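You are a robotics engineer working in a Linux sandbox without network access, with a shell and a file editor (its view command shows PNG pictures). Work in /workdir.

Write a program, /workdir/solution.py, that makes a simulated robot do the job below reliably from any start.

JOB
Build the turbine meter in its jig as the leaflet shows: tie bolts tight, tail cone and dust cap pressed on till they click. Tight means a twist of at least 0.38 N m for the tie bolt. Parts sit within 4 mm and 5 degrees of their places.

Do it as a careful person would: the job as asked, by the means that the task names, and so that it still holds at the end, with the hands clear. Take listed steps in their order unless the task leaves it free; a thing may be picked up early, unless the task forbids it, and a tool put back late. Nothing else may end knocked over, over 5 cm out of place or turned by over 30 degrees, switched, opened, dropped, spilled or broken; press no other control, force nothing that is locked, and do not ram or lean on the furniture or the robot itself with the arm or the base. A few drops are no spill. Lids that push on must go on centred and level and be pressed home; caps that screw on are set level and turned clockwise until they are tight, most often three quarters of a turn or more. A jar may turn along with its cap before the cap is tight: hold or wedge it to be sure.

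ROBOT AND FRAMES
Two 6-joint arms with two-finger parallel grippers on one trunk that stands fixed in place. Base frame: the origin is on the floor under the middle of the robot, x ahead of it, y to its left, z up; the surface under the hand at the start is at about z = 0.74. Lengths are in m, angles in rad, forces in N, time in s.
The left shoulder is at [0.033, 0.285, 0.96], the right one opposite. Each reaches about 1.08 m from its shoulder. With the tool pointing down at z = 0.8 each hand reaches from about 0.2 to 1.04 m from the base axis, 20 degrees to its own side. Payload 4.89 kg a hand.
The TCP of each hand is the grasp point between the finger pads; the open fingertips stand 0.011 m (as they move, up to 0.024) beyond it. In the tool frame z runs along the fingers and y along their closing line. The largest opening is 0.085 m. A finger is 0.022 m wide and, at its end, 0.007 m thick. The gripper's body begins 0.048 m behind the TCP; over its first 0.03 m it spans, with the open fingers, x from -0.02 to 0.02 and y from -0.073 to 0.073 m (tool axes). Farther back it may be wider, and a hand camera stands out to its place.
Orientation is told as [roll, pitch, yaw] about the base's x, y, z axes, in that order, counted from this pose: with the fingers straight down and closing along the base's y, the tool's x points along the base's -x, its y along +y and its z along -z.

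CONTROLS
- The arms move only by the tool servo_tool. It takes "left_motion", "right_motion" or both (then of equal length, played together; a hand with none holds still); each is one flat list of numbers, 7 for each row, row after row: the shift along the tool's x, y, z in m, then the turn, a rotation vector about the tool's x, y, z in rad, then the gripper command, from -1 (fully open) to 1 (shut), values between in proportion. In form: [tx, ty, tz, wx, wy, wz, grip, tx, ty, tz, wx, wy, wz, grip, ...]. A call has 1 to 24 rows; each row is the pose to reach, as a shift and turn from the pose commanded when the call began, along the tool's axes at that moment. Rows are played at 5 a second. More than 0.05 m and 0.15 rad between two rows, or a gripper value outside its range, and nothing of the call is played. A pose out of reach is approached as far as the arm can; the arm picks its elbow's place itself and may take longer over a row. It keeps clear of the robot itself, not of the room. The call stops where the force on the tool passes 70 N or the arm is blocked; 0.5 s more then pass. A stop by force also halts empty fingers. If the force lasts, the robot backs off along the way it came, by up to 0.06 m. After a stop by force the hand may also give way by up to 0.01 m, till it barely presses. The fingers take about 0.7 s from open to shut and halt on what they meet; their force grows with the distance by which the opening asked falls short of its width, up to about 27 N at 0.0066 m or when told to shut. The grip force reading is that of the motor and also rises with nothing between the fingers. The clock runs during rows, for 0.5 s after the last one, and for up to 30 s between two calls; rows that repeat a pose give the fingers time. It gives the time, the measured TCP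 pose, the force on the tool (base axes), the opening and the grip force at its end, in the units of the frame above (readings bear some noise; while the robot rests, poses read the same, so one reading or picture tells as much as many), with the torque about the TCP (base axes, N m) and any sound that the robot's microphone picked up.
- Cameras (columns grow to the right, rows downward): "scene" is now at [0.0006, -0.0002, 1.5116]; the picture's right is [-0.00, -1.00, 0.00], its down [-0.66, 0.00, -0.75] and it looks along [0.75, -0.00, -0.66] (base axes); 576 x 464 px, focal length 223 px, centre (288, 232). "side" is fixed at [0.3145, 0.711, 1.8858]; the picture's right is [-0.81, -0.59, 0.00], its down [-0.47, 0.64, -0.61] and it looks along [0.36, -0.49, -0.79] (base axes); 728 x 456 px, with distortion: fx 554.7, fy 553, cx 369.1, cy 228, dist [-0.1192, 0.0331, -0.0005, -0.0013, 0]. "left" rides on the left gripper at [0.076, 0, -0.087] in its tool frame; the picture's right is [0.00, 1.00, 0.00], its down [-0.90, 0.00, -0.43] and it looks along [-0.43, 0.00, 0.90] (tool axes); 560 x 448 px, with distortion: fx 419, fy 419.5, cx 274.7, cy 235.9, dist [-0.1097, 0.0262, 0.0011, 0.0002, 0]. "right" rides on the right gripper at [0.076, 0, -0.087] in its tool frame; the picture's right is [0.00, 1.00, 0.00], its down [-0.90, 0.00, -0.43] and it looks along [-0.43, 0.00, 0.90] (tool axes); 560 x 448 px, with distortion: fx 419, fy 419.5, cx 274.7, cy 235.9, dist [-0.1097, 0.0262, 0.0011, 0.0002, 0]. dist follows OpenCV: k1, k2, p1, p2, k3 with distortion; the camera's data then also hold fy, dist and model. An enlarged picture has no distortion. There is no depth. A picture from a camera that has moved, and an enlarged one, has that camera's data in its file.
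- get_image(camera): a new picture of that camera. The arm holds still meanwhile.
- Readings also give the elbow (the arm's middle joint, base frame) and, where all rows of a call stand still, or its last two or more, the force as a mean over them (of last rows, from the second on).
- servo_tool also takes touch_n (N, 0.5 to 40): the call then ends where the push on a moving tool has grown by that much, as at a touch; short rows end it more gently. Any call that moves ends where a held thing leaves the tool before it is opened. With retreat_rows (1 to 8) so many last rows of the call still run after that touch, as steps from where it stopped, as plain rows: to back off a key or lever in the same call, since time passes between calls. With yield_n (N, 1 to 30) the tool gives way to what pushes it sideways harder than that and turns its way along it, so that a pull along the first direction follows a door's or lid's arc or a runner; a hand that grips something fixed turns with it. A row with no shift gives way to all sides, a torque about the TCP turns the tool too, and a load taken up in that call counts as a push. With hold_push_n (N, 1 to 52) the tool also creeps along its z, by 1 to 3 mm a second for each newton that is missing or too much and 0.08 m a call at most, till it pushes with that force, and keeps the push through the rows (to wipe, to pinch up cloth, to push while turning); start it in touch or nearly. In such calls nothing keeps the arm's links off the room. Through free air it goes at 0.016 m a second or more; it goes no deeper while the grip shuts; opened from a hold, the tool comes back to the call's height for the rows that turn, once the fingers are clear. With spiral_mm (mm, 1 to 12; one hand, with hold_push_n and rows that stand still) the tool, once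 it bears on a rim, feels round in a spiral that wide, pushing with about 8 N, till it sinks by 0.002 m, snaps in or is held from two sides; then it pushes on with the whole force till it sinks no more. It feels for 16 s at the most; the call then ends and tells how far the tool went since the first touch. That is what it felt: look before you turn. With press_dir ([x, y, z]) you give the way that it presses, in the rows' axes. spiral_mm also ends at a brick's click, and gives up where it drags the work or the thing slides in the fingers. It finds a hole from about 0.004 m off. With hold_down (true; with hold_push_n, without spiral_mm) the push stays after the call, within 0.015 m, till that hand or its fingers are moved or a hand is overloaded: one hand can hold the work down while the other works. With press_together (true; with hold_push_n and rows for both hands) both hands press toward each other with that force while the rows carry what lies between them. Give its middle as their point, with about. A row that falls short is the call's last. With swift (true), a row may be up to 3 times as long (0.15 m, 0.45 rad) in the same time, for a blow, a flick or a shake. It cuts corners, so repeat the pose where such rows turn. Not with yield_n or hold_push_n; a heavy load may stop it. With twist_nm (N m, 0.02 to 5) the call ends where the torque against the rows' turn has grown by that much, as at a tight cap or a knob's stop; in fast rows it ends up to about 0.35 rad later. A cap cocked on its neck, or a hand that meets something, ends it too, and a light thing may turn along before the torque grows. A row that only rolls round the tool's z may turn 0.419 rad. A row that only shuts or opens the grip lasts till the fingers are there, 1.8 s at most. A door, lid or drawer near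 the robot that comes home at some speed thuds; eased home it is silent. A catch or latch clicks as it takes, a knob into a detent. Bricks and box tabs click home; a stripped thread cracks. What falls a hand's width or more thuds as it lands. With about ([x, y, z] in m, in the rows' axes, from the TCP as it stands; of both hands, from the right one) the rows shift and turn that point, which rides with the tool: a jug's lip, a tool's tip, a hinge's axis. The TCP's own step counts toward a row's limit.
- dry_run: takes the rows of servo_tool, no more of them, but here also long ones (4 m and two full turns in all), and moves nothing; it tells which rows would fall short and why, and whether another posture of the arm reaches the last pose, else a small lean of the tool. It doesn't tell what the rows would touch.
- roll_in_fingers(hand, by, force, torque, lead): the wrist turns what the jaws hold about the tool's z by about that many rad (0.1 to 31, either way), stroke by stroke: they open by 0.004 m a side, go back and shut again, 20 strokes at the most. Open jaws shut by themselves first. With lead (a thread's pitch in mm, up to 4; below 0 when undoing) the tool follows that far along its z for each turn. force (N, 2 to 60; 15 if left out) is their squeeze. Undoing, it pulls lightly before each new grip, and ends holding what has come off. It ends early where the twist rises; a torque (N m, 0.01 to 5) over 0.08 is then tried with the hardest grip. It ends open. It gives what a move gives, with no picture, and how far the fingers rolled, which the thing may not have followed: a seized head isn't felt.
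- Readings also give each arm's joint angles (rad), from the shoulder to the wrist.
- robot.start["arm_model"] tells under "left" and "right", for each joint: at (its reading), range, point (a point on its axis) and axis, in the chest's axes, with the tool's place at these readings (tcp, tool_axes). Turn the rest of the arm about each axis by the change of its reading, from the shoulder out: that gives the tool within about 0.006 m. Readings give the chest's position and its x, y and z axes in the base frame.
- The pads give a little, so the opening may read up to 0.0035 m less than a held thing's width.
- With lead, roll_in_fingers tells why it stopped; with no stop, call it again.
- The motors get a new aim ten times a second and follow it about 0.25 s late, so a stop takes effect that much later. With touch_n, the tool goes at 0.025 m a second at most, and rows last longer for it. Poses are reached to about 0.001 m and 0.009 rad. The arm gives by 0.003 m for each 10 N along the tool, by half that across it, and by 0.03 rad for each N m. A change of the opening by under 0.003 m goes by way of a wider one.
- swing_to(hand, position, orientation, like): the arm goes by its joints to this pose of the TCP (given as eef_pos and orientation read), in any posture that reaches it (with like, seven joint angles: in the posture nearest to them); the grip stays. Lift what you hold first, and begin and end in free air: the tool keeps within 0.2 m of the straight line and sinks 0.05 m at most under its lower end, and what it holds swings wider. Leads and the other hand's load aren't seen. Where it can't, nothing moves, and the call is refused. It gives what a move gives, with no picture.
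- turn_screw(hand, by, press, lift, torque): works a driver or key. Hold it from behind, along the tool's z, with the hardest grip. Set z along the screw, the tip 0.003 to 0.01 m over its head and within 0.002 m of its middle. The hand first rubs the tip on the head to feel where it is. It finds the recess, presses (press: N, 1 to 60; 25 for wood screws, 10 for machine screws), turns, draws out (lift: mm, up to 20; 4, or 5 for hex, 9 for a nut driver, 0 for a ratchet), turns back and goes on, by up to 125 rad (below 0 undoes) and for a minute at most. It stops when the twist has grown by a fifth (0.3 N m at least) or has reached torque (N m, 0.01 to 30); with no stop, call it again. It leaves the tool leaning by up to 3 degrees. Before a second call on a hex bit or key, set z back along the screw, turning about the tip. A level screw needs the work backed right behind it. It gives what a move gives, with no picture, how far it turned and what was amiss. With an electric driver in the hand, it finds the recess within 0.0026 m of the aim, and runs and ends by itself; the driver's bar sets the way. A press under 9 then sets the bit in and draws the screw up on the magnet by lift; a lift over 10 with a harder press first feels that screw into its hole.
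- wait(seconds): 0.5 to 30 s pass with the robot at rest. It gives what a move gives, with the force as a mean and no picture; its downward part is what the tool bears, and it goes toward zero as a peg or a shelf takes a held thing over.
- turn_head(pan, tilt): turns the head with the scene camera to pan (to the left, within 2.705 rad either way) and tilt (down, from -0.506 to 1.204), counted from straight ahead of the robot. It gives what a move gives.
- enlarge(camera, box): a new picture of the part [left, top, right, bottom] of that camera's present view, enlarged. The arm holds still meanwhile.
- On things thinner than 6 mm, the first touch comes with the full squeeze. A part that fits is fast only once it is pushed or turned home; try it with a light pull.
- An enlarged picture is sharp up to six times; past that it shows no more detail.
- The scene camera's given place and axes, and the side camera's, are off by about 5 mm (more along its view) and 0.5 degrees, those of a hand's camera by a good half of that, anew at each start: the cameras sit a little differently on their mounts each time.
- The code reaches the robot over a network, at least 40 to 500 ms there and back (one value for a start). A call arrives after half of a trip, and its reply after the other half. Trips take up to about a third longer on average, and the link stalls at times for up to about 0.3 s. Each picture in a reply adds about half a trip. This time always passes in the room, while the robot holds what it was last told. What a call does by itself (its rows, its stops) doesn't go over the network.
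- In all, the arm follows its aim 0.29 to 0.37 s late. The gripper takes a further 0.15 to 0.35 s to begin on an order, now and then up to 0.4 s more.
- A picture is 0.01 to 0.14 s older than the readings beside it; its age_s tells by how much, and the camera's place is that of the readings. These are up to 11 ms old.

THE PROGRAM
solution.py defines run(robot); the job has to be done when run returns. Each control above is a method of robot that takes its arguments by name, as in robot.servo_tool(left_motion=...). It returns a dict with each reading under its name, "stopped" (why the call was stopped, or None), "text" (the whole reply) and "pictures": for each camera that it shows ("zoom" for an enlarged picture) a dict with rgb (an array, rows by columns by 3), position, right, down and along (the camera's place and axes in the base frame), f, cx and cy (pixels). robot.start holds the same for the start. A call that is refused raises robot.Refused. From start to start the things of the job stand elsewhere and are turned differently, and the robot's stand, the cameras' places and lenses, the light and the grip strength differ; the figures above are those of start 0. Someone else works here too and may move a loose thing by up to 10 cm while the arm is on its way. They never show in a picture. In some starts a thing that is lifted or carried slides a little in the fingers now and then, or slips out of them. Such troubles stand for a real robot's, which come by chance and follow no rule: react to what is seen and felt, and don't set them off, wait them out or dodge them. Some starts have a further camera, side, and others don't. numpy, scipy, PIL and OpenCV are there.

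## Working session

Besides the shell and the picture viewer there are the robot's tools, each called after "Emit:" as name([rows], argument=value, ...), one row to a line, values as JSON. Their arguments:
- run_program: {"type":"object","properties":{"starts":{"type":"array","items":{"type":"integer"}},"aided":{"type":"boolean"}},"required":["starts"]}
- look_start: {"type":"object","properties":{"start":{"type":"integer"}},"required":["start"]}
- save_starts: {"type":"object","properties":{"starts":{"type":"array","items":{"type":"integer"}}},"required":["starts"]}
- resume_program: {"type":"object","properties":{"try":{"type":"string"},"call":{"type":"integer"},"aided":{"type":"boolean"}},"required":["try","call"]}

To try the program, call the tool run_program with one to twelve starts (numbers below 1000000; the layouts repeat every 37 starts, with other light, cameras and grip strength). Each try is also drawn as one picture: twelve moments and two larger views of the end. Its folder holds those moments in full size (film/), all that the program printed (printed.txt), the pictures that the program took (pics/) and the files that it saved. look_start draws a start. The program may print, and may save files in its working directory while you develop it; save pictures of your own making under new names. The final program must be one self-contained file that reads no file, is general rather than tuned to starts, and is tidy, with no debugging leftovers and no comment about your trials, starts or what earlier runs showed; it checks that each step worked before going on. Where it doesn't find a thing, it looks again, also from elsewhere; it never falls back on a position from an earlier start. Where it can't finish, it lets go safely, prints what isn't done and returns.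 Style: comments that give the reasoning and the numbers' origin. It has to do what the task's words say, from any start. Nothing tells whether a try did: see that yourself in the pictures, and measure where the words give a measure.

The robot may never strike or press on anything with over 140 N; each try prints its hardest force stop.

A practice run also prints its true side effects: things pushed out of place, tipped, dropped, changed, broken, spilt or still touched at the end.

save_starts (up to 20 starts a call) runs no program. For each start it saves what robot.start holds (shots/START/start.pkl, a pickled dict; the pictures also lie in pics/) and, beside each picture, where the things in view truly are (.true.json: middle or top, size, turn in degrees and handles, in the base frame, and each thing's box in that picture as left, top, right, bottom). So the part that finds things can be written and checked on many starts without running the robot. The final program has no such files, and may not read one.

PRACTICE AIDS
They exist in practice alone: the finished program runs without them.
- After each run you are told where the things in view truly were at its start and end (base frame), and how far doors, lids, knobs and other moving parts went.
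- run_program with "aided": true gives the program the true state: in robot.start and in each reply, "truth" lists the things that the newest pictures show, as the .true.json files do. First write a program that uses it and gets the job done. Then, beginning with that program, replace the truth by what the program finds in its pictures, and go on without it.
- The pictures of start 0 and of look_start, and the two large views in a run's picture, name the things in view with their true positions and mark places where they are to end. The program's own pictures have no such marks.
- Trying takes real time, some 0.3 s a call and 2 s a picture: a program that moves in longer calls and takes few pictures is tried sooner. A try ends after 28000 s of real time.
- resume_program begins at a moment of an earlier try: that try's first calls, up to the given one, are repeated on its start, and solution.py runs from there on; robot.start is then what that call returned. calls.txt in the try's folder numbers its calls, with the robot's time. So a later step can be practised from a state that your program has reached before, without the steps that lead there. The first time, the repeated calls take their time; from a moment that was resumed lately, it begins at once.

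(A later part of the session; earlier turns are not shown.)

```bash
cd /workdir; cat src/e_board.py src/e_parts.py
```

```text
# --------------------------------------------------------------------------
# The board. Its frame lies on its top face under the jig's axis, with x toward
# the leaflet. Its fittings keep their places on it.
# --------------------------------------------------------------------------

BOARD_TOP = 0.748  # first guess of the height; the calibration measures it
BOARD_THICKNESS = 8 * MM
BOARD_LOW, BOARD_HIGH = np.array([-0.13, -0.36]), np.array([0.17, 0.36])
PEGS = [(x, y, 0) for y in (0.118, 0.2) for x in (-0.08, 0.002)]
SLEEVES = [(0.05, y, 0) for y in (-0.235, -0.28, -0.325)]
RAILS = [(0.1233, y, 0) for y in (-0.2674, -0.3464)]
GASKET_LEVEL = 9.3 * MM  # on the shoulder of its peg
KEY_PLACE = pose((0.109, -0.2555, 0.013), turn([np.pi / 2, 0, 0]))  # lying across the rails
# Loose parts lie between the bench's front edge and the leaflet.
FIELD_LOW, FIELD_HIGH = np.array([-0.19, -0.57]), np.array([0.225, 0.57])


def block(low, high, step=3):
    """A box (mm) as a cloud of points."""
    sides = [np.linspace(a, b, 2 + int((b - a) / step)) for a, b in zip(low, high)]
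    return np.stack(np.meshgrid(*sides), -1).reshape(-1, 3) * MM


# The leaflet is set up a little differently each time. It stays behind this leaning wall.
LEAFLET = block((0, -290, 0), (0, 290, 280), 8) @ turn([0, 20 * DEG, 0]).T + (0.195, 0, -BOARD_THICKNESS)
# The board's outline and the lettering on it.
MARKINGS = block((*BOARD_LOW / MM, -8), (*BOARD_HIGH / MM, 0))
MARKINGS = np.vstack([MARKINGS[np.isclose(MARKINGS[:, :2], BOARD_LOW).any(1)
                               | np.isclose(MARKINGS[:, :2], BOARD_HIGH).any(1)],
                      block((152, 220, 0), (164, 330, 0))])


def off_board(points):
    """The level step from the board to each point (board frame); zero on the board."""
    points = np.asarray(points)[..., :2]
    return points - np.clip(points, BOARD_LOW, BOARD_HIGH)


def rests(shape, place):
    """The ways the shape may rest near this place: on the board, beside it, or across its edge."""
    beyond = np.maximum(BOARD_LOW - place[:2], place[:2] - BOARD_HIGH)
    doubt = 8 * MM
    ways = [pose((*place[:2], 0))] * int(beyond.max() < max(shape.span - shape.radius, doubt))
    ways += [pose((*place[:2], -BOARD_THICKNESS))] * int(beyond.max() > shape.radius - doubt)
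    if -doubt < beyond.max() < shape.span + doubt:
        outward = np.diag(np.sign(place[:2]))[beyond > -shape.radius]
        for x, y in [*outward] + [unit(outward.sum(0))] * (len(outward) == 2):
            # Its rim is on the bench, and the board's edge is one to two radii from there.
            for lever in np.linspace(shape.radius, 2 * shape.span, 3):
                lean = min(np.arcsin(BOARD_THICKNESS / lever), 42 * DEG)
                axes = turn(lean * np.array([-y, x, 0]))
                foot = np.r_[place[:2], shape.radius * np.sin(lean) - BOARD_THICKNESS]
                ways.append(pose(foot - axes[:, 2] * [1, 1, 0] * shape.height / 2, axes))
    return ways


def find_board(view):
    """Matches the brown board on the green bench. Gives the board's frame."""
    cell = 5 * MM
    xs, ys = np.arange(-0.1, 1.5, cell), np.arange(-1.4, 1.4, cell)
    plane = np.stack([*np.meshgrid(xs, ys, indexing="ij"), np.full((len(xs), len(ys)), BOARD_TOP)], -1)
    colours = np.log(view.rgb.astype(np.float32) + 12)
    redness = colours[..., 0] - colours[..., 1]
    redness = np.clip(redness - np.median(redness), -0.12, 0.2)
    plan = cv2.remap(redness, view.project(plane).astype(np.float32), None, cv2.INTER_LINEAR)
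    half = 90
    steps = np.arange(-half, half + 1) * cell
    grid = np.stack(np.meshgrid(steps, steps, indexing="ij"), -1)
    plan = np.pad(plan, half)
    best = (-np.inf, None)
    for yaw in np.arange(-88, 89, 1.5) * DEG:  # the robot stands on the front side
        local = grid @ about_z(yaw)[:2, :2]
        outside = np.maximum(BOARD_LOW - local, local - BOARD_HIGH).max(-1)
        inner, rim = (outside < 0) & (outside > -0.05), (outside > 0) & (outside < 0.04)
        template = (inner / inner.sum() - rim / rim.sum()).astype(np.float32)
        _, contrast, _, (column, row) = cv2.minMaxLoc(cv2.matchTemplate(plan, template, cv2.TM_CCORR))
        if contrast > best[0]:
            best = contrast, pose((xs[row], ys[column], BOARD_TOP), about_z(yaw))
    return best[1]


def calibrate(sights, jig):
    """Finds the cameras' true mounts and the jig's pose from views of the jig.

    sights: (arm, view) pairs. Turning the hand moves a wrong mount's idea of the jig about,
    so the mounts are right when all views agree. Gives the worst view's match and the jig.
    """
    arms = list(dict.fromkeys(arm for arm, _ in sights))
    found = [refine([view], BASE, view.slide(BASE, jig, 15 * MM)[1])[1]
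             for _, view in sights]
    seen = [inverse(view.camera) @ frame for (_, view), frame in zip(sights, found)]
    # How firmly each view holds the jig, softened by the noise of the arm's readings.
    weights = []
    for (_, view), frame in zip(sights, found):
        rows = edge_equations(view, BASE, frame, view.eye, 0.3 * MM)[0]
        spread = np.linalg.inv(rows.T @ rows / 4 + np.eye(6)) + np.diag([(0.12 * MM) ** 2] * 3 + [4e-4 ** 2] * 3)
        weights.append(np.linalg.cholesky(np.linalg.inv(spread)).T)

    def unpack(x):
        mounts = {arm: CAMERA_MOUNT @ pose(x[4 + 6 * k:][:3], turn(x[7 + 6 * k:][:3]))
                  for k, arm in enumerate(arms)}
        return pose(jig[:3, 3] + x[:3], about_z(x[3]) @ jig[:3, :3]), mounts

    def misfit(x):
        frame, mounts = unpack(x)
        parts = [x[4:] / np.tile([4 * MM] * 3 + [0.008] * 3, len(arms))]  # the mounts' tolerance
        for (arm, view), local, weight in zip(sights, seen, weights):
            camera = view.tool @ mounts[arm]
            error = camera @ local @ inverse(frame)
            eye = camera[:3, 3]
            parts.append(weight @ np.r_[carry(error, eye) - eye, turn_vector(error)])
        return np.concatenate(parts)

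    x = least_squares(misfit, np.zeros(4 + 6 * len(arms)), loss="soft_l1", f_scale=2, x_scale=MM).x
    jig, mounts = unpack(x)
    for arm, view in sights:
        arm.mount, view.camera = mounts[arm], view.tool @ mounts[arm]
    return [refine([view], BASE, jig, slack=[0.15 * MM] * 3 + [1e-3] * 3, reaches=[0.3 * MM] * 2)[0]
            for _, view in sights], jig



def headroom(tool, opening):
    """How far the hand may sink from this pose (board frame).

    The fingertips keep 1.2 mm over the board or the bench, the rest of the hand 8 mm.
    """
    tips = [(x * MM, side * (opening / 2 + y * MM), tip_reach(opening) - back * MM)
            for x in (-11, 0, 11) for y, back in ((0, 0), (7, 0), (14, 6)) for side in (-1, 1)]
    tips = carry(tool, tips)
    floor = -BOARD_THICKNESS * (np.linalg.norm(off_board(tips), axis=1) > 1.5 * MM)
    body = (hand_boxes(opening)[4:] * tool[2, :3]).min(1).sum(1).min() + tool[2, 3]
    return min((tips[:, 2] - floor).min() - 1.2 * MM, body - 8 * MM)


# --------------------------------------------------------------------------
# The parts
# --------------------------------------------------------------------------

class Thing:
    """A shape and its pose in the room; None while that isn't known."""

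    def __init__(self, shape, frame=None):
        self.shape, self.frame = shape, frame

    @property
    def cloud(self):
        return carry(self.frame, self.shape.cloud)

    def middle(self, frame=None):
        return carry(self.frame if frame is None else frame, self.shape.middle)


class Part(Thing):
    """A thing to be picked up.

    tint: its usual colour, as View.tint gives it.
    width: the diameter at which it is gripped; zone: between which heights over its foot it
    has that diameter; tips: how high the fingertips should be (all in mm).
    """

    def __init__(self, name, shape, tint, width, zone, tips):
        super().__init__(shape)
        self.name, self.tint = name, np.array(tint)
        self.width, self.zone, self.tips = width * MM, np.array(zone) * MM, tips * MM
        self.propped = False  # its height and lean are known, whatever it rests on
        self.haunts = []  # the poses to look at first, should it get lost
        self.misses = []  # places where a close look didn't find it
        self.bumps = []  # the tool's poses where it met something on its way to the part

    def grasp(self, yaw, pitch):
        """The tool's pose in the part's frame.

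        Tipped pads take it near their leading corner. Fingers that lie square to its axis
        go 6 mm past that, at the zone's middle; from below, they take the zone's other end.
        """
        axes, over = tool_axes(yaw, pitch), np.clip(abs(pitch) / (60 * DEG) - 1, 0, 1)
        contact = [5 * MM * np.clip(np.sin(2 * pitch) / 0.53, -1, 1), 0,
                   tip_reach(self.width) - 12 * MM * min(over, 1 - over)]
        return pose(UP * (self.tips + over * (self.zone.sum() - 2 * self.tips)) - axes @ contact, axes)

    def bite(self, hold):
        """Over what length the pads bear on the part."""
        heights = np.arange(*self.zone, 0.2 * MM)
        x, _, z = carry(inverse(hold), heights[:, None] * UP).T
        return 0.2 * MM * ((abs(x) < 11 * MM) & (z < tip_reach(self.width))).sum()

    def stances(self):
        """The grasps worth trying as it stands or lies now, each with its cost."""
        if lean_of(self.frame) < 45 * DEG and self.shape is not KEY:
            return [((pitch / 20) ** 2, self.grasp(yaw * DEG, pitch * DEG))
                    for yaw in range(0, 360, 15) for pitch in range(-32, 41, 8)]
        # In a slanting grasp the hand can stand the part up or lay it down. The fingers close
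        # along a line that is level both ways: for the key, that of its short arm.
        yaw = np.pi / 2 if self.shape is KEY else np.arctan2(self.frame[2, 1], self.frame[2, 0])
        flips = range(0, 360, 30 if lean_of(self.frame) > 160 * DEG else 180)
        return [(abs(pitch - 60) / 20 + abs(shift) / 20,
                 shifted(self.grasp(yaw + flip * DEG, sign * pitch * DEG), UP * shift * MM))
                for flip in flips for shift in (0, -4, 2, 4)
                for sign in (-1, 1) for pitch in (38, 45, 50, 55, 60, 90, 120, 135, 145)]

    def laid(self, spot, heading):
        """Its poses lying at the spot, with its top within 40 degrees of this heading."""
        ways = [self.frame]
        if lean_of(self.frame) > 135 * DEG:
            ways = turns(pose(axes=ALONG_X), self.shape.period)
        ways = [about_z(heading + yaw * DEG - np.arctan2(way[1, 2], way[0, 2])) @ way[:3, :3]
                for way in ways for yaw in range(-40, 41, 20)]
        return [pose(spot - axes @ self.shape.middle * [1, 1, 0]
                     - UP * (self.shape.cloud @ axes[2]).min(), axes) for axes in ways]

    def sits(self, seats, slack, frame=None):
        """Whether it is within slack of a seat, and turned from it by 4 degrees for each 3 mm."""
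        frame = self.frame if frame is None else frame
        return any(np.linalg.norm(self.middle(frame) - self.middle(seat)) < slack
                   and (angle_between(frame, seat) if self.shape.period
                        else np.linalg.norm(frame[:3, 2] - seat[:3, 2])) < slack / (43 * MM)
                   for seat in seats)

    def discord(self, view, frame):
        """Zero if the picture has the part's colour at this pose, more as it differs."""
        points = carry(frame, self.shape.body[0].cloud[::3])
        points = points[view.shows(points)]
        if len(points) < 5:
            return 1.0
        # In deep shade a weak colour reads as none at all, hence the limit.
        tint = np.clip(np.median(view.tint(view.project(points)[None])[0], 0), -1.1, 1.1)
        # Light and camera may halve or double the saturation, and add a cast of about 0.1.
        expected = self.tint * np.clip(tint @ self.tint / (self.tint @ self.tint), 0.55, 2)
        return max(np.linalg.norm(tint - expected) - 0.1 - 0.2 * np.linalg.norm(expected), 0.0)


def scattered_parts():
    """The biggest and most colourful come first: once found, they can't be taken for others."""
    return [Part("outlet flange", FLANGE, (-0.5, 0.33), 40, (12, 35), 17),
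            Part("inlet spool", SPOOL, (-0.36, 0.28), 50, (0, 29), 10),
            Part("dust cap", CAP, (0.38, -0.58), 45.8, (0, 13), 2.5),
            Part("rotor", ROTOR, (1.0, -0.05), 30, (0, 13), 2.5),
            Part("clear housing", HOUSING, (-0.02, -0.01), 50, (10, 49), 28),
            Part("shaft carrier", CARRIER, (-0.01, 0.0), 50, (0, 13.5), 2.5),
            Part("pick-up collar", COLLAR, (0.04, -0.05), 59, (0, 14), 2.5),
            Part("flow straightener", STRAIGHTENER, (0.05, -0.13), 31.6, (0, 29.5), 20),
            Part("bearing", BEARING, (0.1, -0.06), 16, (0, 7.7), 1.5),
            Part("bearing", BEARING, (0.1, -0.06), 16, (0, 7.7), 1.5),
            Part("tail cone", CONE, (0.05, -0.08), 16, (0, 11.5), 2.5)]


def laid_out_parts(board):
    """The parts that begin on the board's fittings."""
    gasket = "gasket", GASKET, (-0.39, -0.37), 50, (0, 4), -1
    bolt = "tie bolt", BOLT, (0.03, -0.03), 13, (130, 138), 131
    key = "hex key", KEY, (0.03, -0.03), 6.8, (0, 82), 61
    parts = []
    for kind, place in ([(gasket, pose(place + UP * GASKET_LEVEL)) for place in PEGS]
                        + [(bolt, pose(place)) for place in SLEEVES] + [(key, KEY_PLACE)]):
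        parts.append(Part(*kind))
        parts[-1].frame, parts[-1].propped = board @ place, True
    return parts


# --------------------------------------------------------------------------
# Finding and measuring parts
# --------------------------------------------------------------------------

def likeliest(view, shape, ways, doubt):
    """Tries each of several poses. Gives the best match and pose."""
    match, frame = best_of(view.slide(shape, way, doubt, whole=False) for way in ways)
    if shape.period and lean_of(frame) < 45 * DEG:
        return best_yaw(view, shape, frame, shape.period)
    return match, frame


def search(part, views, board):
    """Looks all over the field for the part. Gives the merit and pose of the likeliest find."""
    def rated(view, match, frame):
        place = carry(inverse(board), part.middle(frame))
        inside = (place[:2] > FIELD_LOW).all() and (place[:2] < FIELD_HIGH).all()
        misses = sum(apart(frame, miss) < 0.012 for miss in part.misses)
        return inside * match - 3 * part.discord(view, frame) - 0.15 * misses, frame, place, view

    spots = block((*FIELD_LOW / MM + 20, 0), (*FIELD_HIGH / MM - 20, 0), 65)[::2]
    upright = [rated(view, *view.slide(part.shape, board @ pose(spot), 0.035, whole=False))
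               for view in views for spot in spots[view.shows(carry(board, spots))]]
    finds = []
    for _, _, place, view in sorted(upright, key=lambda trial: -trial[0]):
        if len(finds) < 5 and all(np.linalg.norm(place - find[2]) > 0.015 for find in finds):
            ways = [board @ way for way in rests(part.shape, place)]
            finds.append(rated(view, *likeliest(view, part.shape, ways, 0.012)))
    return best_of(finds)[:2]


def strays(views, board):
    """Where the views show what is neither background nor a known thing; the plainest first."""
    cell, rim = 2 * MM, 25 * MM  # the field's rim shows the bench's edge and the leaflet
    xs, ys = (np.arange(low + rim, high - rim, cell) for low, high in zip(FIELD_LOW, FIELD_HIGH))
    plane = carry(board, np.stack([*np.meshgrid(xs, ys), np.zeros((len(ys), len(xs)))], -1))
    cover = np.zeros(plane.shape[:2], np.float32)
    for view in views:
        view.explain(carry(board, MARKINGS))
        # Board and bench are plain, so a median over some 60 mm gives the background.
        image = np.clip(view.image, 0, 255).astype(np.uint8)
        odd = np.linalg.norm(view.image - cv2.medianBlur(image, 101), axis=-1)
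        odd = np.clip(odd / 20 - 1, 0, 1) * cv2.erode(view.unexplained, np.ones((7, 7)))
        odd = cv2.remap(odd, view.project(plane).astype(np.float32), None, cv2.INTER_LINEAR)
        odd *= cv2.erode(view.shows(plane).astype(np.uint8), np.ones((7, 7)))
        cover = np.maximum(cover, cv2.GaussianBlur(odd, (0, 0), 2))
    # Shadows come to 0.35, a thin rod to 0.6.
    count, labels, _, middles = cv2.connectedComponentsWithStats((cover > 0.35).astype(np.uint8))
    order = sorted(range(1, count), key=lambda label: -(cover[labels == label] - 0.35).sum())
    return [carry(board, (*FIELD_LOW + rim + cell * middles[label], 0)) for label in order]


def depth_in(board, cloud):
    """How far the cloud reaches into the board or the bench; below zero if it is clear of them."""
    points = carry(inverse(board), cloud)
    inside = np.minimum(points[:, :2] - BOARD_LOW, BOARD_HIGH - points[:, :2]).min(1)
    return np.maximum(np.minimum(-points[:, 2], inside), -points[:, 2] - BOARD_THICKNESS).max()


def recognise(part, views, guess, doubt, known, board):
    """Finds the part in two views, in any attitude. Gives the merit and the pose.

    known: the things that are near.
    """
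    shape = part.shape
    for view, thing in itertools.product(views, known):
        if thing.shape is shape:
            view.explain(thing.cloud)
    grain = np.clip(shape.extent / 25, 0.5 * MM, 1.5 * MM)
    wide = np.r_[2 * grain, 1.5 * grain, grain, COARSE_TO_FINE]

    def rated(frame, reaches):
        for view in views:
            view.screens = known
        match, frame = refine(views, shape, frame, whole=False, reaches=reaches)
        # An outline that borrows the edges of another thing runs through something.
        cloud = carry(frame, np.vstack([piece.cloud for piece in shape.body]))
        inside = sum(piece.holds(carry(inverse(thing.frame), cloud)).mean()
                     for thing in known for piece in thing.shape.body)
        flaws = (3 * min(part.discord(view, frame) for view in views) + 2 * max(inside - 0.1, 0)
                 + max(depth_in(board, cloud) - 2 * MM, 0) / 0.03)
        for view in views:
            view.screens = []
        return match - flaws, frame

    def tried(point, ways, doubt, grain, count):
        trials = [sighted(views, shape, pose(point - axes @ shape.middle, axes), doubt, grain)
                  for axes in ways]
        trials.sort(key=lambda trial: 3 * part.discord(views[0], trial[1]) - trial[0])
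        return [rated(frame, wide) for _, frame in trials[:count]]

    fits = [rated(guess, COARSE_TO_FINE)]
    fits += tried(part.middle(guess), [guess[:3, :3]] + attitudes(shape), doubt, grain, 8)
    # A second, finer round about the best, with its look-alikes: level, turned over, slid along.
    frame = best_of(fits)[1]
    axes = frame[:3, :3]
    ways = [turn(np.array(step) * DEG) @ axes for step in itertools.product((-8, 0, 8), repeat=3)]
    ways += [swing(axes[:, 2], UP) @ axes] + [axes @ turn(np.pi * each) for each in np.eye(3)]
    fits += tried(part.middle(frame), ways, shape.extent / 2, grain / 2, 5)
    merit, frame = best_of(fits)
    for view in views:
        view.screens = known
    over = frame @ pose(2 * shape.middle, turn([np.pi, 0, 0]))
    if shape in REVERSIBLE and lean_of(frame) > 90 * DEG:
        frame = over
    if shape is CAP:  # turned over, it has the same outline, and its inner rim besides
        frame = max(frame, over, key=lambda each: evidence(views, shape, each))
    if shape.extras:
        frame = best_of(refine(views, shape, best_yaw(view, shape, frame, shape.period)[1])
                        for view in views)[1]
    return merit, frame


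def fit_propped(view, shape, known):
    """Measures a part whose height and lean are known."""
    ray = unit(carry(known, shape.middle) - view.eye)
    normal = UP if ray[2] < -0.5 else ray  # a glancing view doesn't tell the distance
    standing = lean_of(known) < 45 * DEG
    span = 24 * DEG if shape.period and standing else 0
    # Seen from above, a standing rod would match anywhere along itself.
    doubt, lean = (2.5 * MM, 1e-4) if shape in RODS and standing else (7 * MM, 0.03)
    return refine([view], shape, best_yaw(view, shape, known, span, doubt, normal)[1],
                  (2 * MM, 2 * MM, 0.2 * MM, lean, lean, 0.2))


def fit_resting(view, shape, known, board):
    """Measures a part that stands on the board, beside it, or across its edge."""
    ways = [board @ way for way in rests(shape, carry(inverse(board) @ known, shape.middle))]
    trials = [view.slide(shape, way, 0.01, whole=False) for way in [known] + ways]
    slack = (0.01, 0.01, 2 * MM, 0.2, 0.2, 0.2)
    frame = best_of(refine([view], shape, frame, slack, whole=False)
                    for _, frame in sorted(trials, key=lambda trial: -trial[0])[:3])[1]
    match, frame = refine([view], shape, likeliest(view, shape, [frame], 1 * MM)[1], slack)
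    middle = carry(frame, shape.middle)
    if lean_of(frame) < 2.5 * DEG:
        frame = nudged(frame, np.r_[0, 0, 0, turn_vector(swing(frame[:3, 2], UP))], middle)
    # One picture tells the distance poorly, but the lowest point rests on something.
    lowest = carry(frame, shape.cloud)[:, 2].min() - board[2, 3]
    error, ray = min(-lowest, -BOARD_THICKNESS - lowest, key=abs), middle - view.eye
    return match * (abs(error) < 5 * MM), shifted(frame, ray * error / ray[2])


def unspun(shape, frame, like):
    """A round part's turn about its axis is ours to choose: it is taken from like."""
    if shape.period:
        return frame
    return pose(frame[:3, 3], swing(like[:3, 2], frame[:3, 2]) @ like[:3, :3])


def pivoted(view, frame, angle):
    """The pose after a turn between the pads of the hand that took this view."""
    pads = carry(view.tool, (0, 0, tip_reach(view.opening)))
    return nudged(frame, np.r_[0, 0, 0, view.tool[:3, 1] * angle], pads)


def fit_held(view, shape, guess):
    """Measures a part in the fingers. It may have slid down the pads, and turned there."""
    axes, best = view.tool[:3, :3], (0.0, guess)
    for slid, turned in sorted(itertools.product((0, 3, 6, 9), range(-24, 25, 6)),
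                               key=lambda each: each[0] + abs(each[1])):
        frame = shifted(pivoted(view, guess, turned * DEG), -UP * slid * MM)
        frame = view.slide(shape, frame, 5 * MM, grain=0.3 * MM, normal=axes[:, 2])[1]
        trial = refine([view], shape, frame, (5 * MM, 5 * MM, 1.5 * MM, 0.02, 0.1, 0.1), axes)
        if trial[0] > best[0] + 0.02:
            best = trial
        if best[0] > 0.8:
            break
    return best


def find_tip(views, rod, frame):
    """Finds a held rod's lower end in two views, the hand's own first. Gives the match and pose.

    The rod may have turned a little between the pads, and slid up, or down to its zone's end.
    """
    shape, slides = RODS[rod.shape], np.arange(10 * MM, rod.tips - rod.zone[1], -5 * MM)
    match, end = best_of(sighted(views, shape, frame @ pose(UP * slid), 4 * MM, 0.25 * MM)
                         for slid in slides)
    end = refine(views, shape, end, [2 * MM] * 3 + [1e-4] * 3)[1][:3, 3]
    pads = carry(frame, UP * (inverse(frame) @ views[0].tool)[2, 3])
    return match, pose(end, swing(frame[:3, 2], unit(pads - end)) @ frame[:3, :3])


def fit_held_rod(view, side, rod, guess):
    """Like fit_held, for a bolt or the key.

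    The hand's own camera lies in the plane of the pads, so how a rod lies in that plane shows
    only in the view from the side. Its place along its axis shows only at its end.
    """
    shape, views, axes = rod.shape, [view, side], view.tool[:3, :3]
    frame = best_of(side.slide(shape, pivoted(view, guess, angle * DEG), 4 * MM, True, 0.3 * MM, axes[:, 1])
                    for angle in range(-24, 25))[1]
    slack = 3 * MM, 1.5 * MM, 1 * MM, 0.02, 0.1, 0.1
    frame = refine(views, shape, frame, slack, axes, reaches=COARSE_TO_FINE[:3])[1]
    frame = frame @ pose(UP * (inverse(frame) @ guess)[2, 3])
    return refine(views, shape, find_tip(views, rod, frame)[1], slack, axes)
```

```bash
cd /workdir; cat src/f_bench.py
```

```text
# --------------------------------------------------------------------------
# The bench: where things are, and safe moves among them
# --------------------------------------------------------------------------

FOUND = 0.36  # true finds rate 0.4 to 0.8 in a survey, chance ones up to 0.35
MATCHED = 0.55  # a close fit matches 0.65 to 1 of a true outline, and under 0.5 of a false one
PRESENT = 0.4  # enough where the pose is known beforehand: a bare place matches under 0.3


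class Bench:
    def __init__(self, robot):
        self.robot = robot
        self.arms = [Arm(robot, side) for side in ("left", "right")]
        self.workers = []  # the arms that reach the jig
        self.board = pose((0, 0, BOARD_TOP))
        self.pegs, self.sleeves, self.rails = [], [], []
        self.stack = []  # the jig with its base, and all that is fitted
        self.loose = scattered_parts()
        self.surveys = 0

    def things(self, *without):
        return [thing for thing in self.pegs + self.sleeves + self.rails + self.stack + self.loose
                if thing not in without and thing.frame is not None]

    def near(self, frame, *without):
        """The things that could hide, or be in the way of, one at this pose."""
        return [thing for thing in self.things(*without)
                if apart(thing.frame, frame) < 0.08 + thing.shape.extent / 2]

    def obstacles(self, point, *without):
        """The points of all things that a hand working at point could meet."""
        cloud = np.vstack([thing.cloud for thing in self.things(*without)]
                          + [carry(self.board, LEAFLET)])
        # Seen from above, the hand's body ends 0.1 m from the TCP; leaning adds to that.
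        return cloud[np.hypot(*(cloud - point)[:, :2].T) < 0.17 + 1.2 * (cloud[:, 2] - point[2])]

    def other(self, arm):
        return next(each for each in self.arms if each is not arm)

    def nearest(self, point):
        return min(self.workers, key=lambda arm: np.linalg.norm(point - arm.shoulder))

    # ---- moving

    def travel(self, arm, goal, opening=None, below=0.025):
        """Goes to goal by way of a height that clears everything on the bench.

        below: how far the fingers or their load hang under the TCP.
        """
        self.park(self.other(arm))
        self.cross(arm, goal, opening, below)

    def park(self, arm):
        if apart(arm.aim, arm.park) > 0.01:
            self.cross(arm, arm.park, None, 0.025)

    def cross(self, arm, goal, opening, below):
        # An empty hand stays over the bolts and the finished meter (165 mm). A loaded one keeps
        # just over the loose parts (60 mm) where it can, so that what slips doesn't fall far.
        floor = self.board[2, 3] + (0.165 if arm.asked else 0.06)
        cloud = np.vstack([thing.cloud[::5] for thing in self.things()] + [self.board[:3, 3]])

        def raised(tool):
            # The hand's body ends 0.1 m from the TCP, and beyond that even a flat wrist rises.
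            aside = np.maximum(np.hypot(*(cloud - tool[:3, 3])[:, :2].T) - 0.1, 0)
            height = max(floor, (cloud[:, 2] - aside / 2).max()) + 0.015 + below
            tool = shifted(tool, UP * max(height - tool[2, 3], 0))
            leaned = arm.leaned(tool)
            return tool if leaned is None else leaned

        path = [arm.aim]
        if apart(arm.aim, goal) > 0.015 or angle_between(arm.aim, goal) > 0.2:
            path += arm.line(arm.aim, raised(arm.aim), 0.04, 0.13)
            for tool in arm.line(path[-1], raised(goal), 0.035, 0.12):
                path += arm.line(path[-1], raised(tool), 0.048, 0.145)
        stopped = arm.play(path[1:] + arm.line(path[-1], goal, 0.03, 0.12) + [goal], opening)
        if stopped:
            raise Trouble(f"the {arm.side} arm was stopped on its way: {stopped.split(';')[0]}")

    def sight(self, arm, point, yaw, pitch, distance):
        """Takes the hand to where its camera looks at point, and says whether it could."""
        cloud = self.obstacles(point)
        for farther in np.arange(0, 0.2, 0.04):
            goal = arm.leaned(arm.viewing(point, tool_axes(yaw, pitch), distance + farther), point)
            if goal is not None and clearance(goal, OPEN, cloud, 0.03) > 0.025:
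                self.travel(arm, goal, OPEN)
                return True
        return False

    # ---- the jig

    def find_jig(self):
        picture = self.robot.start["pictures"]["scene"]
        for pan in (0, -0.6, 0.6, 0):
            self.board = find_board(View(picture))
            self.workers = [arm for arm in self.arms
                            if np.hypot(*(self.board[:3, 3] - arm.shoulder)[:2]) < 0.97]
            if self.workers and self.measure_jig():
                return self.furnish()
            for arm in self.arms:
                self.park(arm)
            self.robot.turn_head(pan=pan, tilt=0.75)
            picture = self.robot.get_image(camera="scene")["pictures"]["scene"]
        raise Stuck("the jig can't be found")

    def measure_jig(self):
        """Measures the jig and calibrates the hand cameras on it. Says whether the views agree."""
        arm, jig = self.workers[0], self.board[:3, 3]
        if not self.sight(arm, jig, arm.heading(jig), 0, 0.3):
            return False
        view = arm.look(jig, 0.22)
        frame = view.slide(BASE, self.board, 0.04, grain=1 * MM)[1]
        match, frame = refine([view], BASE, best_yaw(view, BASE, frame, 18 * DEG)[1], STANDING)
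        note("jig", match)
        if match < PRESENT:
            return False
        self.board, jig = frame, frame[:3, 3]
        sights = [(arm, arm.look(jig, 0.15)) for arm in self.workers
                  for yaw, pitch, far in ((0, -20, 0.24), (80, 0, 0.23), (0, 20, 0.27), (-80, 0, 0.23))
                  if self.sight(arm, jig, arm.heading(jig) + yaw * DEG, pitch * DEG, far)]
        matches, self.board = calibrate(sights, self.board)
        note("calibrated", matches, self.board)
        return np.median(matches) > PRESENT

    def furnish(self):
        """Enters what has its place on the board."""
        self.stack = [Thing(JIG_PINS, self.board), Thing(BASE, self.board)]
        self.pegs, self.sleeves, self.rails = (
            [Thing(shape, self.board @ pose(place)) for place in places]
            for shape, places in ((PEG, PEGS), (SLEEVE, SLEEVES), (RAIL, RAILS)))
        self.loose += laid_out_parts(self.board)

    # ---- the parts

    def survey(self):
        """Pictures the whole field and finds the standing parts. Each survey stands elsewhere."""
        yaw, pitch, distance = ((0, 0, 0.6), (50, -12, 0.5), (-50, -12, 0.5))[self.surveys % 3]
        self.surveys += 1
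        views = []
        for side in (-1, 1):
            spot = carry(self.board, (0.11 if yaw == 0 else 0.02, 0.24 * side, 0))
            arm = self.nearest(spot)
            if self.sight(arm, spot, yaw_of(self.board) + yaw * side * DEG, pitch * DEG, distance):
                views += [arm.look(carry(self.board, (x, y * side, 0)), 0.27)
                          for x in (-0.075, 0.11) for y in (0.125, 0.4)]
        # A part keeps its place if a picture shows it there, or if none has a clear view of it.
        for part in self.loose:
            if part.frame is not None and not part.propped:
                matches = [view.slide(part.shape, part.frame, 3 * MM)[0] for view in views
                           if view.shows(part.cloud).all()]
                if max(matches, default=1) < FOUND:
                    note("gone", part.name, matches)
                    part.frame = None
        for thing, view in itertools.product(self.things(), views):
            view.explain(thing.cloud)
        for part in self.loose:
            if views and part.frame is None and part.shape not in RODS:
                merit, frame = search(part, views, self.board)
                note("survey", part.name, merit, frame)
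                if merit > FOUND:
                    part.frame = frame
                    for view in views:
                        view.explain(part.cloud)
        return views

    def find(self, part):
        """Makes sure that the part's pose is known."""
        def misses(frame):
            return sum(apart(frame, miss) < 0.02 for miss in part.misses)

        if part.frame is not None or any(self.examine(part, each) for each in part.haunts):
            return
        for _ in range(3):
            views = self.survey()
            if part.frame is not None and not misses(part.frame):
                return
            guesses = [pose(spot - part.shape.middle + UP * min(part.shape.radius, 0.015))
                       for spot in strays(views, self.board)[:8]]
            guesses.sort(key=lambda guess: misses(guess) // 2)
            if part.frame is not None:
                guesses.insert(0, part.frame)
            if any(self.examine(part, guess) for guess in guesses[:4]):
                return
        raise Stuck(f"the {part.name} can't be found")

    def examine(self, part, guess):
        """Looks from two sides for the part, however it lies, and says whether it is near guess.

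        A true find rates 0.5 to 0.9, a false one mostly under 0.25. While there is doubt, it
        looks again from other sides, from which a false find doesn't come out at the same place.
        """
        part.frame, part.propped = None, False
        doubt, frame, finds = 0.02 + part.shape.extent / 3, guess, []
        for yaws in ((-70, 70), (-20, 110), (20, -110)):
            point = part.middle(frame)
            arm = self.nearest(point)
            views = [arm.look(point, 2 * (part.shape.extent + doubt)) for yaw in yaws
                     if self.sight(arm, point, arm.heading(point) + yaw * DEG, 0, 0.33)]
            if len(views) == 2:
                note("#", before := frame)
                merit, frame = recognise(part, views, frame, doubt, self.near(frame), self.board)
                note("examine", part.name, merit, frame, before, view=views[0], shape=part.shape, fit=frame, guess=before)
                note("examine2", part.name, view=views[1], shape=part.shape, fit=frame)
                alike = [(rating, each) for rating, each in finds if rating + merit > 1
                         and np.linalg.norm(part.middle(each) - part.middle(frame)) < 4 * MM]
                if merit > 0.75 or alike:
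                    part.frame, part.propped = best_of(alike + [(merit, frame)])[1], True
                    return True
                finds.append((merit, frame))
                merit, frame = best_of(finds)
                if merit < 0.25:
                    break
        part.misses.append(guess)
        return False

    def close_view(self, arm, part, frame, margin):
        """An enlarged picture of the part at this pose."""
        size = 2 * part.shape.span + part.shape.height * (0.5 + np.sin(lean_of(frame)) / 2)
        view = arm.look(part.middle(frame), size + margin)
        view.screens = self.near(frame, part)
        return view

    def locate(self, arm, part):
        """Measures the part's pose in a close picture, and says whether it is there."""
        shape, known = part.shape, part.frame
        view = self.close_view(arm, part, known, 0.025)
        if part.propped:
            match, frame = fit_propped(view, shape, known)
        else:
            match, frame = fit_resting(view, shape, known, self.board)
        note("locate", part.name, match, frame, part.discord(view, frame), view=view, shape=shape, fit=frame)
        if match < (PRESENT if part.propped else MATCHED) or part.discord(view, frame) > 0.1:
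            part.misses.append(known)
            part.frame, part.propped = None, False
            return False
        part.frame = unspun(shape, frame, known)
        return True

    def broadside(self, arm, tool):
        """How squarely the idle hand sees the plane of this hand's pads: 0 is edge on, 1 face on."""
        return abs(tool[:3, 1] @ unit((self.other(arm).park - tool)[:3, 3]))

    def side_view(self, arm, point, size, mark):
        """A picture of what the arm holds at point, taken by the idle hand from its parking place.

        That far off, the camera's aim errs by some mm. The mark, whose place is known, sets it right.
        """
        other = self.other(arm)
        x, y, z = point - other.park[:3, 3]
        pitch = min(np.arctan2(np.hypot(x, y), -z) - 25 * DEG, 40 * DEG)
        goal = pose(other.park[:3, 3], tool_axes(np.arctan2(y, x), pitch))
        if angle_between(other.aim, goal) > 0.15 or other.asked < OPEN:
            other.move(goal, OPEN)
        top = carry(mark.frame, UP * mark.shape.height)
        view = other.look((point + top) / 2, size + np.linalg.norm(point - top) / 2)
        view.hands.append((arm.tool, hand_boxes(arm.opening)))
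        return self.marked(view, mark, 0.012)

    def marked(self, view, mark, doubt):
        """The view, set right by the mark."""
        view.screens = self.near(mark.frame, mark)
        rectify(view, mark.shape, mark.frame, doubt)
        view.screens.append(mark)
        return view


# --------------------------------------------------------------------------
# Choosing grasps
# --------------------------------------------------------------------------

HOVER = 65 * MM  # the hand looks from this far before its grasp; a bolt is then out of its sleeve
ABOVE = 20 * MM  # a part is measured in the fingers this far over where it enters
RETREAT = 40 * MM  # the hand looks at its work from this far back
EXACT, ROUGH = 3 * MM, 10 * MM  # how near its seat a part must end: in the meter, and elsewhere

# Where a part is to go. seats: its poses there, which differ only by a turn about the axis.
# entry: how far over its seat it first meets anything. drop: how far over its seat it may be
# let go, where the fingers can't follow it. host: the cloud of what it goes on; others: of the
# rest that stands near. mark: the thing that it meets first. arms: those that may take it there.
Goal = collections.namedtuple("Goal", "seats slack entry drop host others mark arms")
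# hold: the tool's pose in the part's frame. seat: the goal's pose that suits this hold.
Grasp = collections.namedtuple("Grasp", "arm hold opening seat")


def passage(tool, way, opening, cloud):
    """The hand's least clearance at this pose and on its way from there."""
    return min(clearance(shifted(tool, share * way), opening, cloud) for share in (0, 0.25, 0.5, 1))


def way_in(hold):
    """From where the hand comes (part's frame): along the axis, or along well slanted fingers."""
    return UP if hold[2, 2] < -np.cos(42 * DEG) else -hold[:3, 2]


def way_to(part, hold):
    """From where the hand comes to the part where it lies (part's frame)."""
    return way_in(hold) if lean_of(part.frame) < 45 * DEG else -hold[:3, 2]


def rising(frame):
    """The direction in which a part comes off its seat."""
    return frame[:3, 2] if lean_of(frame) < 5 * DEG else UP


class Planner(Bench):
    def goal(self, part, seats, host, drop=0.0, slack=EXACT):
        """Describes a place for the part on or in the host things."""
        place = seats[0][:3, 3]
        entry, mark, near = 0.0, self.sleeves[1], [np.zeros((0, 3))]
        for thing in host:
            cloud = thing.cloud - place
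            top = cloud[np.hypot(*cloud[:, :2].T) < part.shape.radius + 5 * MM, 2].max(initial=0)
            if top > entry:
                entry, mark = top, thing
            near.append(thing.cloud[cloud[:, 2] > -0.02])
        others = self.obstacles(place, part, *host)
        return Goal(seats, slack, entry, drop, np.vstack(near), others, mark, self.workers)

    def free_spots(self, part, count=6):
        """Places on the board with the most room round them, the nearer to the jig the better."""
        spots = carry(self.board, block((-85, -300, 0), (115, 300, 0), 50)[::2])
        cloud = np.vstack([thing.cloud for thing in self.things(part)])[::7]
        merits = [min(np.hypot(*(cloud - spot)[:, :2].T).min(), 0.08)
                  - np.linalg.norm(spot - self.board[:3, 3]) / 30 for spot in spots]
        return [pose(spots[k]) for k in np.argsort(merits)[::-1][:count]]

    def holds(self, part, stances, arms):
        """The grasps that reach the part where it lies: (cost, arm, hold), the cheapest first."""
        found = []
        higher = UP if lean_of(part.frame) < 45 * DEG else part.frame[2, :3]
        for cost, hold in stances:
            lack = max(-headroom(inverse(self.board) @ part.frame @ hold, part.width), 0)
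            hold = shifted(hold, higher * lack / (higher @ part.frame[2, :3]))
            bite, way = part.bite(hold), part.frame[:3, :3] @ way_to(part, hold) * HOVER
            if bite > 2.3 * MM:
                cost += (2 * max(lack, 1 * MM) / bite) ** 2
                cost += 3 * sum(angle_between(part.frame @ hold, bump) < 0.6 for bump in part.bumps)
                found += [(cost + arm.strain(part.frame @ hold, way), arm, hold) for arm in arms]
        return sorted((each for each in found if each[0] < np.inf), key=lambda each: each[0])

    def best_seat(self, arm, part, hold, goal):
        """The easiest of the goal's poses at which the hand has room, with its cost."""
        lift, opening, seats = UP * (goal.entry + ABOVE), part.width + 8 * MM, goal.seats
        costs = np.array([arm.strain(seat @ hold, lift) for seat in seats])
        if part.shape in RODS:
            costs += [4 * max(0.6 - self.broadside(arm, seat @ hold), 0) ** 2 for seat in seats]
        for k in np.argsort(costs)[:np.isfinite(costs).sum()]:
            tool = shifted(seats[k], UP * goal.drop) @ hold
            ways = lift, self.way_off(seats[k], hold)
            if headroom(inverse(self.board) @ tool, opening) > -0.5 * MM and all(
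                    passage(tool, way, opening, cloud) > room for way in ways
                    for cloud, room in ((goal.host, 0.3 * MM), (goal.others, 4 * MM))):
                return costs[k], seats[k]
        return np.inf, None

    @staticmethod
    def way_off(seat, hold):
        return seat[:3, :3] @ way_in(hold) * RETREAT

    def plan(self, part, goal, stances=None):
        """The Grasp that suits both the part's place and the goal, or None."""
        cloud = self.obstacles(part.middle(), part)
        least, best = np.inf, None
        for cost, arm, hold in self.holds(part, stances or part.stances(), goal.arms):
            if cost + 0.3 > least:
                break
            way = way_to(part, hold) * HOVER
            if passage(hold, way, part.width + 4 * MM, part.shape.cloud) < 1.5 * MM:
                continue
            # Open by 7 mm a side, or by 3 mm where room is short; 12 mm of room is plenty.
            tool, way = part.frame @ hold, part.frame[:3, :3] @ way
            crowding, opening = min(
                (extra + 12 * MM / max(passage(tool, way, opening, cloud), 1e-6) - 1, opening)
                for extra, opening in ((0, part.width + 14 * MM), (1.5, part.width + 6 * MM)))
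            if crowding < 12 and cost + crowding < least:
                strain, seat = self.best_seat(arm, part, hold, goal)
                if cost + crowding + strain < least:
                    least, best = cost + crowding + strain, Grasp(arm, hold, opening, seat)
        return best
```

```bash
cd /workdir; cat src/g_hands.py
```

```text
# --------------------------------------------------------------------------
# Picking and placing
# --------------------------------------------------------------------------

# Where to aim after each miss: twice as measured, then round that by what the pictures may err.
PROBES = np.array([(0, 0, 0), (0, 0, 0), (1, 0, 0), (-1, 0, 0), (0, 1, 0), (0, -1, 0)]) * 0.7 * MM


class Hands(Planner):
    @property
    def clicks(self):
        return sum(arm.clicks for arm in self.arms)

    def approach(self, part, goal, stances):
        """Plans a grasp and hovers before it, till a look from there bears the plan out."""
        for _ in range(4):
            grasp, before = self.plan(part, goal, stances), part.frame
            if grasp is None:
                raise Awkward(f"no grasp suits the {part.name}")
            note("plan", part.name, grasp.arm.side, grasp.opening / MM, grasp.arm.posture(part.frame @ grasp.hold), part.frame @ grasp.hold, grasp.seat @ grasp.hold)
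            hover = part.frame @ shifted(grasp.hold, way_to(part, grasp.hold) * HOVER)
            self.travel(grasp.arm, hover, grasp.opening)
            if not self.locate(grasp.arm, part):
                raise Trouble(f"the {part.name} is not where it was seen")
            if apart(before, part.frame) < 3 * MM and angle_between(before, part.frame) < 4 * DEG:
                return grasp
        part.frame = None
        raise Trouble(f"the looks at the {part.name} don't agree")

    def pick(self, part, goal, stances=None):
        """Grips the part and lifts it. Gives the Grasp as it came out."""
        part.haunts = [part.frame] * part.propped
        grasp = self.approach(part, goal, stances)
        arm, hold, way, frame = grasp.arm, grasp.hold, way_to(part, grasp.hold), part.frame
        part.frame, part.propped, part.haunts = None, False, [frame]

        def back(distance):
            return frame @ shifted(hold, way * distance)

        # The pause just short of the part takes out the arm's play. Should the part have been
        # moved meanwhile, the fingers stop on it at 5 N.
        tips = (0, 0, tip_reach(part.width))
        stopped = arm.steer(back(part.zone[1] - part.tips + 6 * MM), tips, step=0.005, touch_n=5)
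        for _ in range(3):
            stopped = stopped or arm.steer(back(0), tips, step=0.003, touch_n=5)
            miss = np.linalg.norm(carry(arm.tool, tips) - carry(back(0), tips))
            if miss < 1.2 * MM:
                break
        note("down", (inverse(frame) @ arm.tool - hold)[:3, 3] / MM, arm.reply["stopped"])
        if miss > 2.5 * MM:
            part.bumps.append(arm.tool)
        else:
            # Fingers that don't stand right on the board would ride up over a key that lies there.
            if part.shape is KEY and headroom(inverse(self.board) @ arm.tool, part.width) < 2 * MM:
                arm.move(shifted(arm.aim, -UP * 5 * MM), step=0.7 * MM, touch_n=2)
            arm.grip(0)
        note("grip", arm.opening / MM, arm.force, arm.read("grasp_force"))
        if not arm.holds(part.width):
            arm.grip(grasp.opening)
            arm.move(back(HOVER))
            raise Trouble(f"the fingers didn't get the {part.name}")
        hold = inverse(frame) @ arm.tool
        centring = (part.shape.middle - hold[:3, 3]) @ hold[:3, 1]  # done by the closing fingers
        arm.move(shifted(arm.aim, UP * HOVER), step=0.01)
        self.mind(arm, part)
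        return grasp._replace(hold=hold @ pose((0, centring, 0)))

    def mind(self, arm, part):
        if not arm.holds(part.width) or "left the tool" in (arm.reply["stopped"] or ""):
            raise Trouble(f"the {part.name} slipped out of the fingers")

    def measure_hold(self, arm, part, hold, mark):
        """How the part sits in the fingers now; None if the pictures don't tell."""
        shape = part.shape
        middle = part.middle(arm.tool @ inverse(hold))
        view = arm.look(middle, 2 * shape.span + shape.height * (1 + hold[2, 2] / 2) + 0.02)
        guess = view.tool @ inverse(hold)
        if shape in RODS:
            side = self.side_view(arm, middle, 0.135, mark)
            match, frame = fit_held_rod(self.marked(view, mark, 2 * MM), side, part, guess)
            note("hold2", part.name, view=side, shape=shape, fit=frame)
        else:
            match, frame = fit_held(view, shape, guess)
        note("hold", part.name, match, view.tool[:3, :3].T @ (frame[:3, 3] - guess[:3, 3]) / MM, view.tool[:3, :3].T @ turn_vector(frame @ inverse(guess)) / DEG, view=view, shape=shape, fit=frame)
        return inverse(unspun(shape, frame, guess)) @ view.tool if match > PRESENT else None

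    def bring(self, grasp, part, goal):
        """Carries the part to just over the goal, and measures it there. Gives the true Grasp."""
        arm, hold, _, seat = grasp
        height = goal.entry + ABOVE
        for _ in range(4):
            over, load = shifted(seat, rising(seat) * height) @ hold, carry(inverse(hold), part.shape.cloud)
            self.travel(arm, over, below=max(0.025, -(load @ np.c_[arm.aim[2, :3], over[2, :3]]).min()))
            part.haunts = [seat, part.haunts[-1]]
            self.mind(arm, part)
            true = self.measure_hold(arm, part, hold, goal.mark)
            if true is None:
                height += 15 * MM  # for another background
            elif np.linalg.norm((true - hold)[:3, 3]) < 5 * MM and angle_between(true, hold) < 3 * DEG:
                return grasp._replace(hold=true, seat=seat)
            else:
                hold, seat = true, self.best_seat(arm, part, true, goal)[1]
                if seat is None:
                    break
        raise Awkward(f"the {part.name} sits badly in the fingers")

    def aim(self, grasp, goal):
        """Steers the part's foot to 3 mm over where it enters, and to within 0.5 mm of the axis."""
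        arm, hold, _, seat = grasp
        foot = inverse(hold)[:3, 3]
        for height in np.array([8, 3, 3, 3]) * MM:
            spot = shifted(seat, rising(seat) * (goal.entry + height))
            if arm.steer(spot @ hold, foot, step=0.004, touch_n=8):
                break
            error = carry(arm.tool, foot) - spot[:3, 3]
            if height < 5 * MM and np.hypot(*error[:2]) < 0.5 * MM:
                break
        note("aim", (carry(arm.tool, foot) - spot[:3, 3]) / MM, arm.reply["stopped"])

    def sink(self, grasp, part, goal, feel):
        """Lowers the part till it bears, and says whether it went home.

        feel: if it stays on a rim, it is to feel round for its way in.
        """
        arm, hold, _, seat = grasp
        clicks = self.clicks

        def height():
            return (arm.tool @ inverse(hold) - seat)[2, 3]

        def push(depth, step, force):
            stopped = arm.move(shifted(seat, -rising(seat) * depth) @ hold, step=step, touch_n=force)
            note("push", force, (arm.tool @ inverse(hold) - seat)[:3, 3] / MM, arm.force, brief(arm.reply))
            self.mind(arm, part)
            return stopped

        # 2.5 mm too far makes about 4 N, as the arm gives.
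        stopped = push(2.5 * MM, max(1.5 * MM, goal.entry / 40), 6)
        if part.shape is BOLT and goal.mark.shape is not SLEEVE:
            # It must come to rest on its thread; beside it, it would sink on by 7 mm.
            return (stopped or push(5.5 * MM, 1 * MM, 3)) and -4 * MM < height() < 5 * MM
        if part.shape in RODS:  # well inside its sleeve, it may drop the rest of the way
            return height() < max(goal.drop + 1.5 * MM, goal.entry / 3)
        snaps = part.shape in SNAPS and goal.slack == EXACT
        for spiral in (False, True)[:1 + feel]:
            if spiral and height() > goal.drop + 1.5 * MM and self.clicks == clicks:
                arm.press([arm.aim] * 2, 8, spiral_mm=3)
                note("spiral", height() / MM, arm.force, brief(arm.reply))
                self.mind(arm, part)
            for force in (20, 35) * snaps:
                if self.clicks == clicks and height() < 6 * MM:
                    push(force * 0.6 * MM, 1 * MM, force)
        return self.clicks > clicks if snaps else height() < goal.drop + 1.5 * MM

    def put(self, grasp, part, goal):
        """Puts the held part on the goal, and measures where it has come to rest."""
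        # A rod would turn in the fingers if it felt round for its way in, so it gets more tries.
        pecks = 3 if part.shape in RODS else 1
        for attempt, aside in enumerate(np.tile(PROBES, (pecks, 1))):
            if attempt % pecks == 0:
                grasp = self.bring(grasp, part, goal)
            probe = grasp._replace(hold=shifted(grasp.hold, aside))
            arm, hold, _, seat = probe
            self.aim(probe, goal)
            self.mind(arm, part)
            if self.sink(probe, part, goal, feel=attempt > 0):
                break
            height = goal.entry + (8 * MM if (attempt + 1) % pecks else ABOVE)
            rise = height - (arm.tool @ inverse(hold) - seat)[2, 3]
            arm.move(shifted(arm.aim, rising(seat) * rise), step=0.005)
        else:
            raise Awkward(f"the {part.name} doesn't go home")
        arm.move(shifted(arm.tool, UP * 0.5 * MM))
        arm.grip(part.width + 8 * MM)
        arm.move(shifted(arm.aim, self.way_off(seat, hold)), step=0.012)
        self.check(arm, part, seat, goal.slack)

    def check(self, arm, part, seat, slack):
        """Enters the part's pose if a picture shows it on the seat."""
        shape = part.shape
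        view = self.close_view(arm, part, seat, 0.015)
        ray = unit(part.middle(seat) - view.eye)
        normal = UP if ray[2] < -0.5 else ray
        frame = view.slide(shape, seat, 0.7 * slack, grain=0.3 * MM, normal=normal)[1]
        # A rod's outline says little about its distance.
        match, free = refine([view], shape, frame, [(0.5 if shape in RODS else 2) * MM] * 3 + [0.1] * 3)
        note("check", part.name, match, (part.middle(free) - part.middle(seat)) / MM, np.linalg.norm(np.cross(free[:3, 2], seat[:3, 2])) / DEG, turn_vector(free @ inverse(seat))[2] / DEG, view=view, shape=shape, fit=free)
        if match > (PRESENT if shape in RODS else MATCHED) and part.sits([seat], slack, free):
            # Knowing the height and the lean makes the place the more exact.
            part.frame = refine([view], shape, frame, (2 * MM, 2 * MM, *STANDING[2:]))[1]
            part.propped = True

    # ---- mishaps

    def deliver(self, part, seats, host, drop=0.0, slack=EXACT):
        """Gets the part onto one of the seats, wherever it is or falls on the way."""
        clicks, awkward = self.clicks, False
        for _ in range(12):
            try:
                self.empty_hands(part)
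                self.find(part)
                if part.sits(seats, slack) and (part.shape not in SNAPS or self.clicks > clicks):
                    return
                goal = self.spare_goal(part) if awkward else self.goal(part, seats, host, drop, slack)
                awkward = False
                self.put(self.pick(part, goal), part, goal)
            except Trouble as trouble:
                print(trouble)
                note("TROUBLE", trouble)
                awkward = isinstance(trouble, Awkward) and part.frame is not None
        raise Stuck(f"the {part.name} doesn't get to its place")

    def spare_goal(self, part):
        """A place where the part can be stood up, or else laid better, to be taken afresh."""
        spots = self.free_spots(part)
        if part.shape in RODS:
            places = [(turns(sleeve.frame), [sleeve], 6 * MM) for sleeve in self.sleeves
                      if all(apart(sleeve.frame, each.frame) > 5 * MM for each in self.things(*self.sleeves))]
        else:
            places = [(turns(spot), [], ROUGH) for spot in spots]
        if lean_of(part.frame) > 45 * DEG:
            places += [(part.laid(spot, self.nearest(spot).heading(spot) + np.pi), [], ROUGH)
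                       for spot in np.array(spots)[:, :3, 3]]
        for seats, host, slack in places:
            goal = self.goal(part, seats, host, 5 * MM, slack)
            if self.plan(part, goal):
                return goal
        raise Stuck(f"the {part.name} lies where no hand can take it")

    def empty_hands(self, part):
        """Opens a shut hand, and first sets down what it still holds."""
        for arm in self.arms:
            if arm.asked == 0:
                arm.rest()
                if arm.opening > 2 * MM:
                    part.haunts = [self.set_down(arm, part)]
                elif all(apart(arm.tool, pose(part.middle(each))) > 0.04 for each in part.haunts):
                    # The arm stopped as the part left it, so that may lie right below.
                    part.haunts = [pose((*arm.tool[:2, 3], self.board[2, 3]))]
                self.park(arm)
                arm.grip(OPEN)

    def set_down(self, arm, part):
        """Lowers the hand's load, just as it is held, onto a free spot. Gives that spot."""
        high = UP * (part.shape.height + 0.02)

        def room(spot):
            tool = pose(spot[:3, 3] + UP * 0.015, arm.aim[:3, :3])
            gap = passage(tool, UP * 0.15, arm.opening + 14 * MM, self.obstacles(spot[:3, 3], part))
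            return gap > 3 * MM, arm.strain(tool, high) < np.inf, gap

        spot = max(self.free_spots(part, 30), key=room)
        over = pose(spot[:3, 3] + high, arm.aim[:3, :3])
        self.travel(arm, over, below=part.shape.height)
        arm.move(shifted(over, -UP * headroom(inverse(self.board) @ over, arm.opening)),
                 step=0.003, touch_n=4)
        arm.grip(arm.opening + 14 * MM)
        arm.move(shifted(arm.aim, UP * HOVER), step=0.012)
        return spot
```

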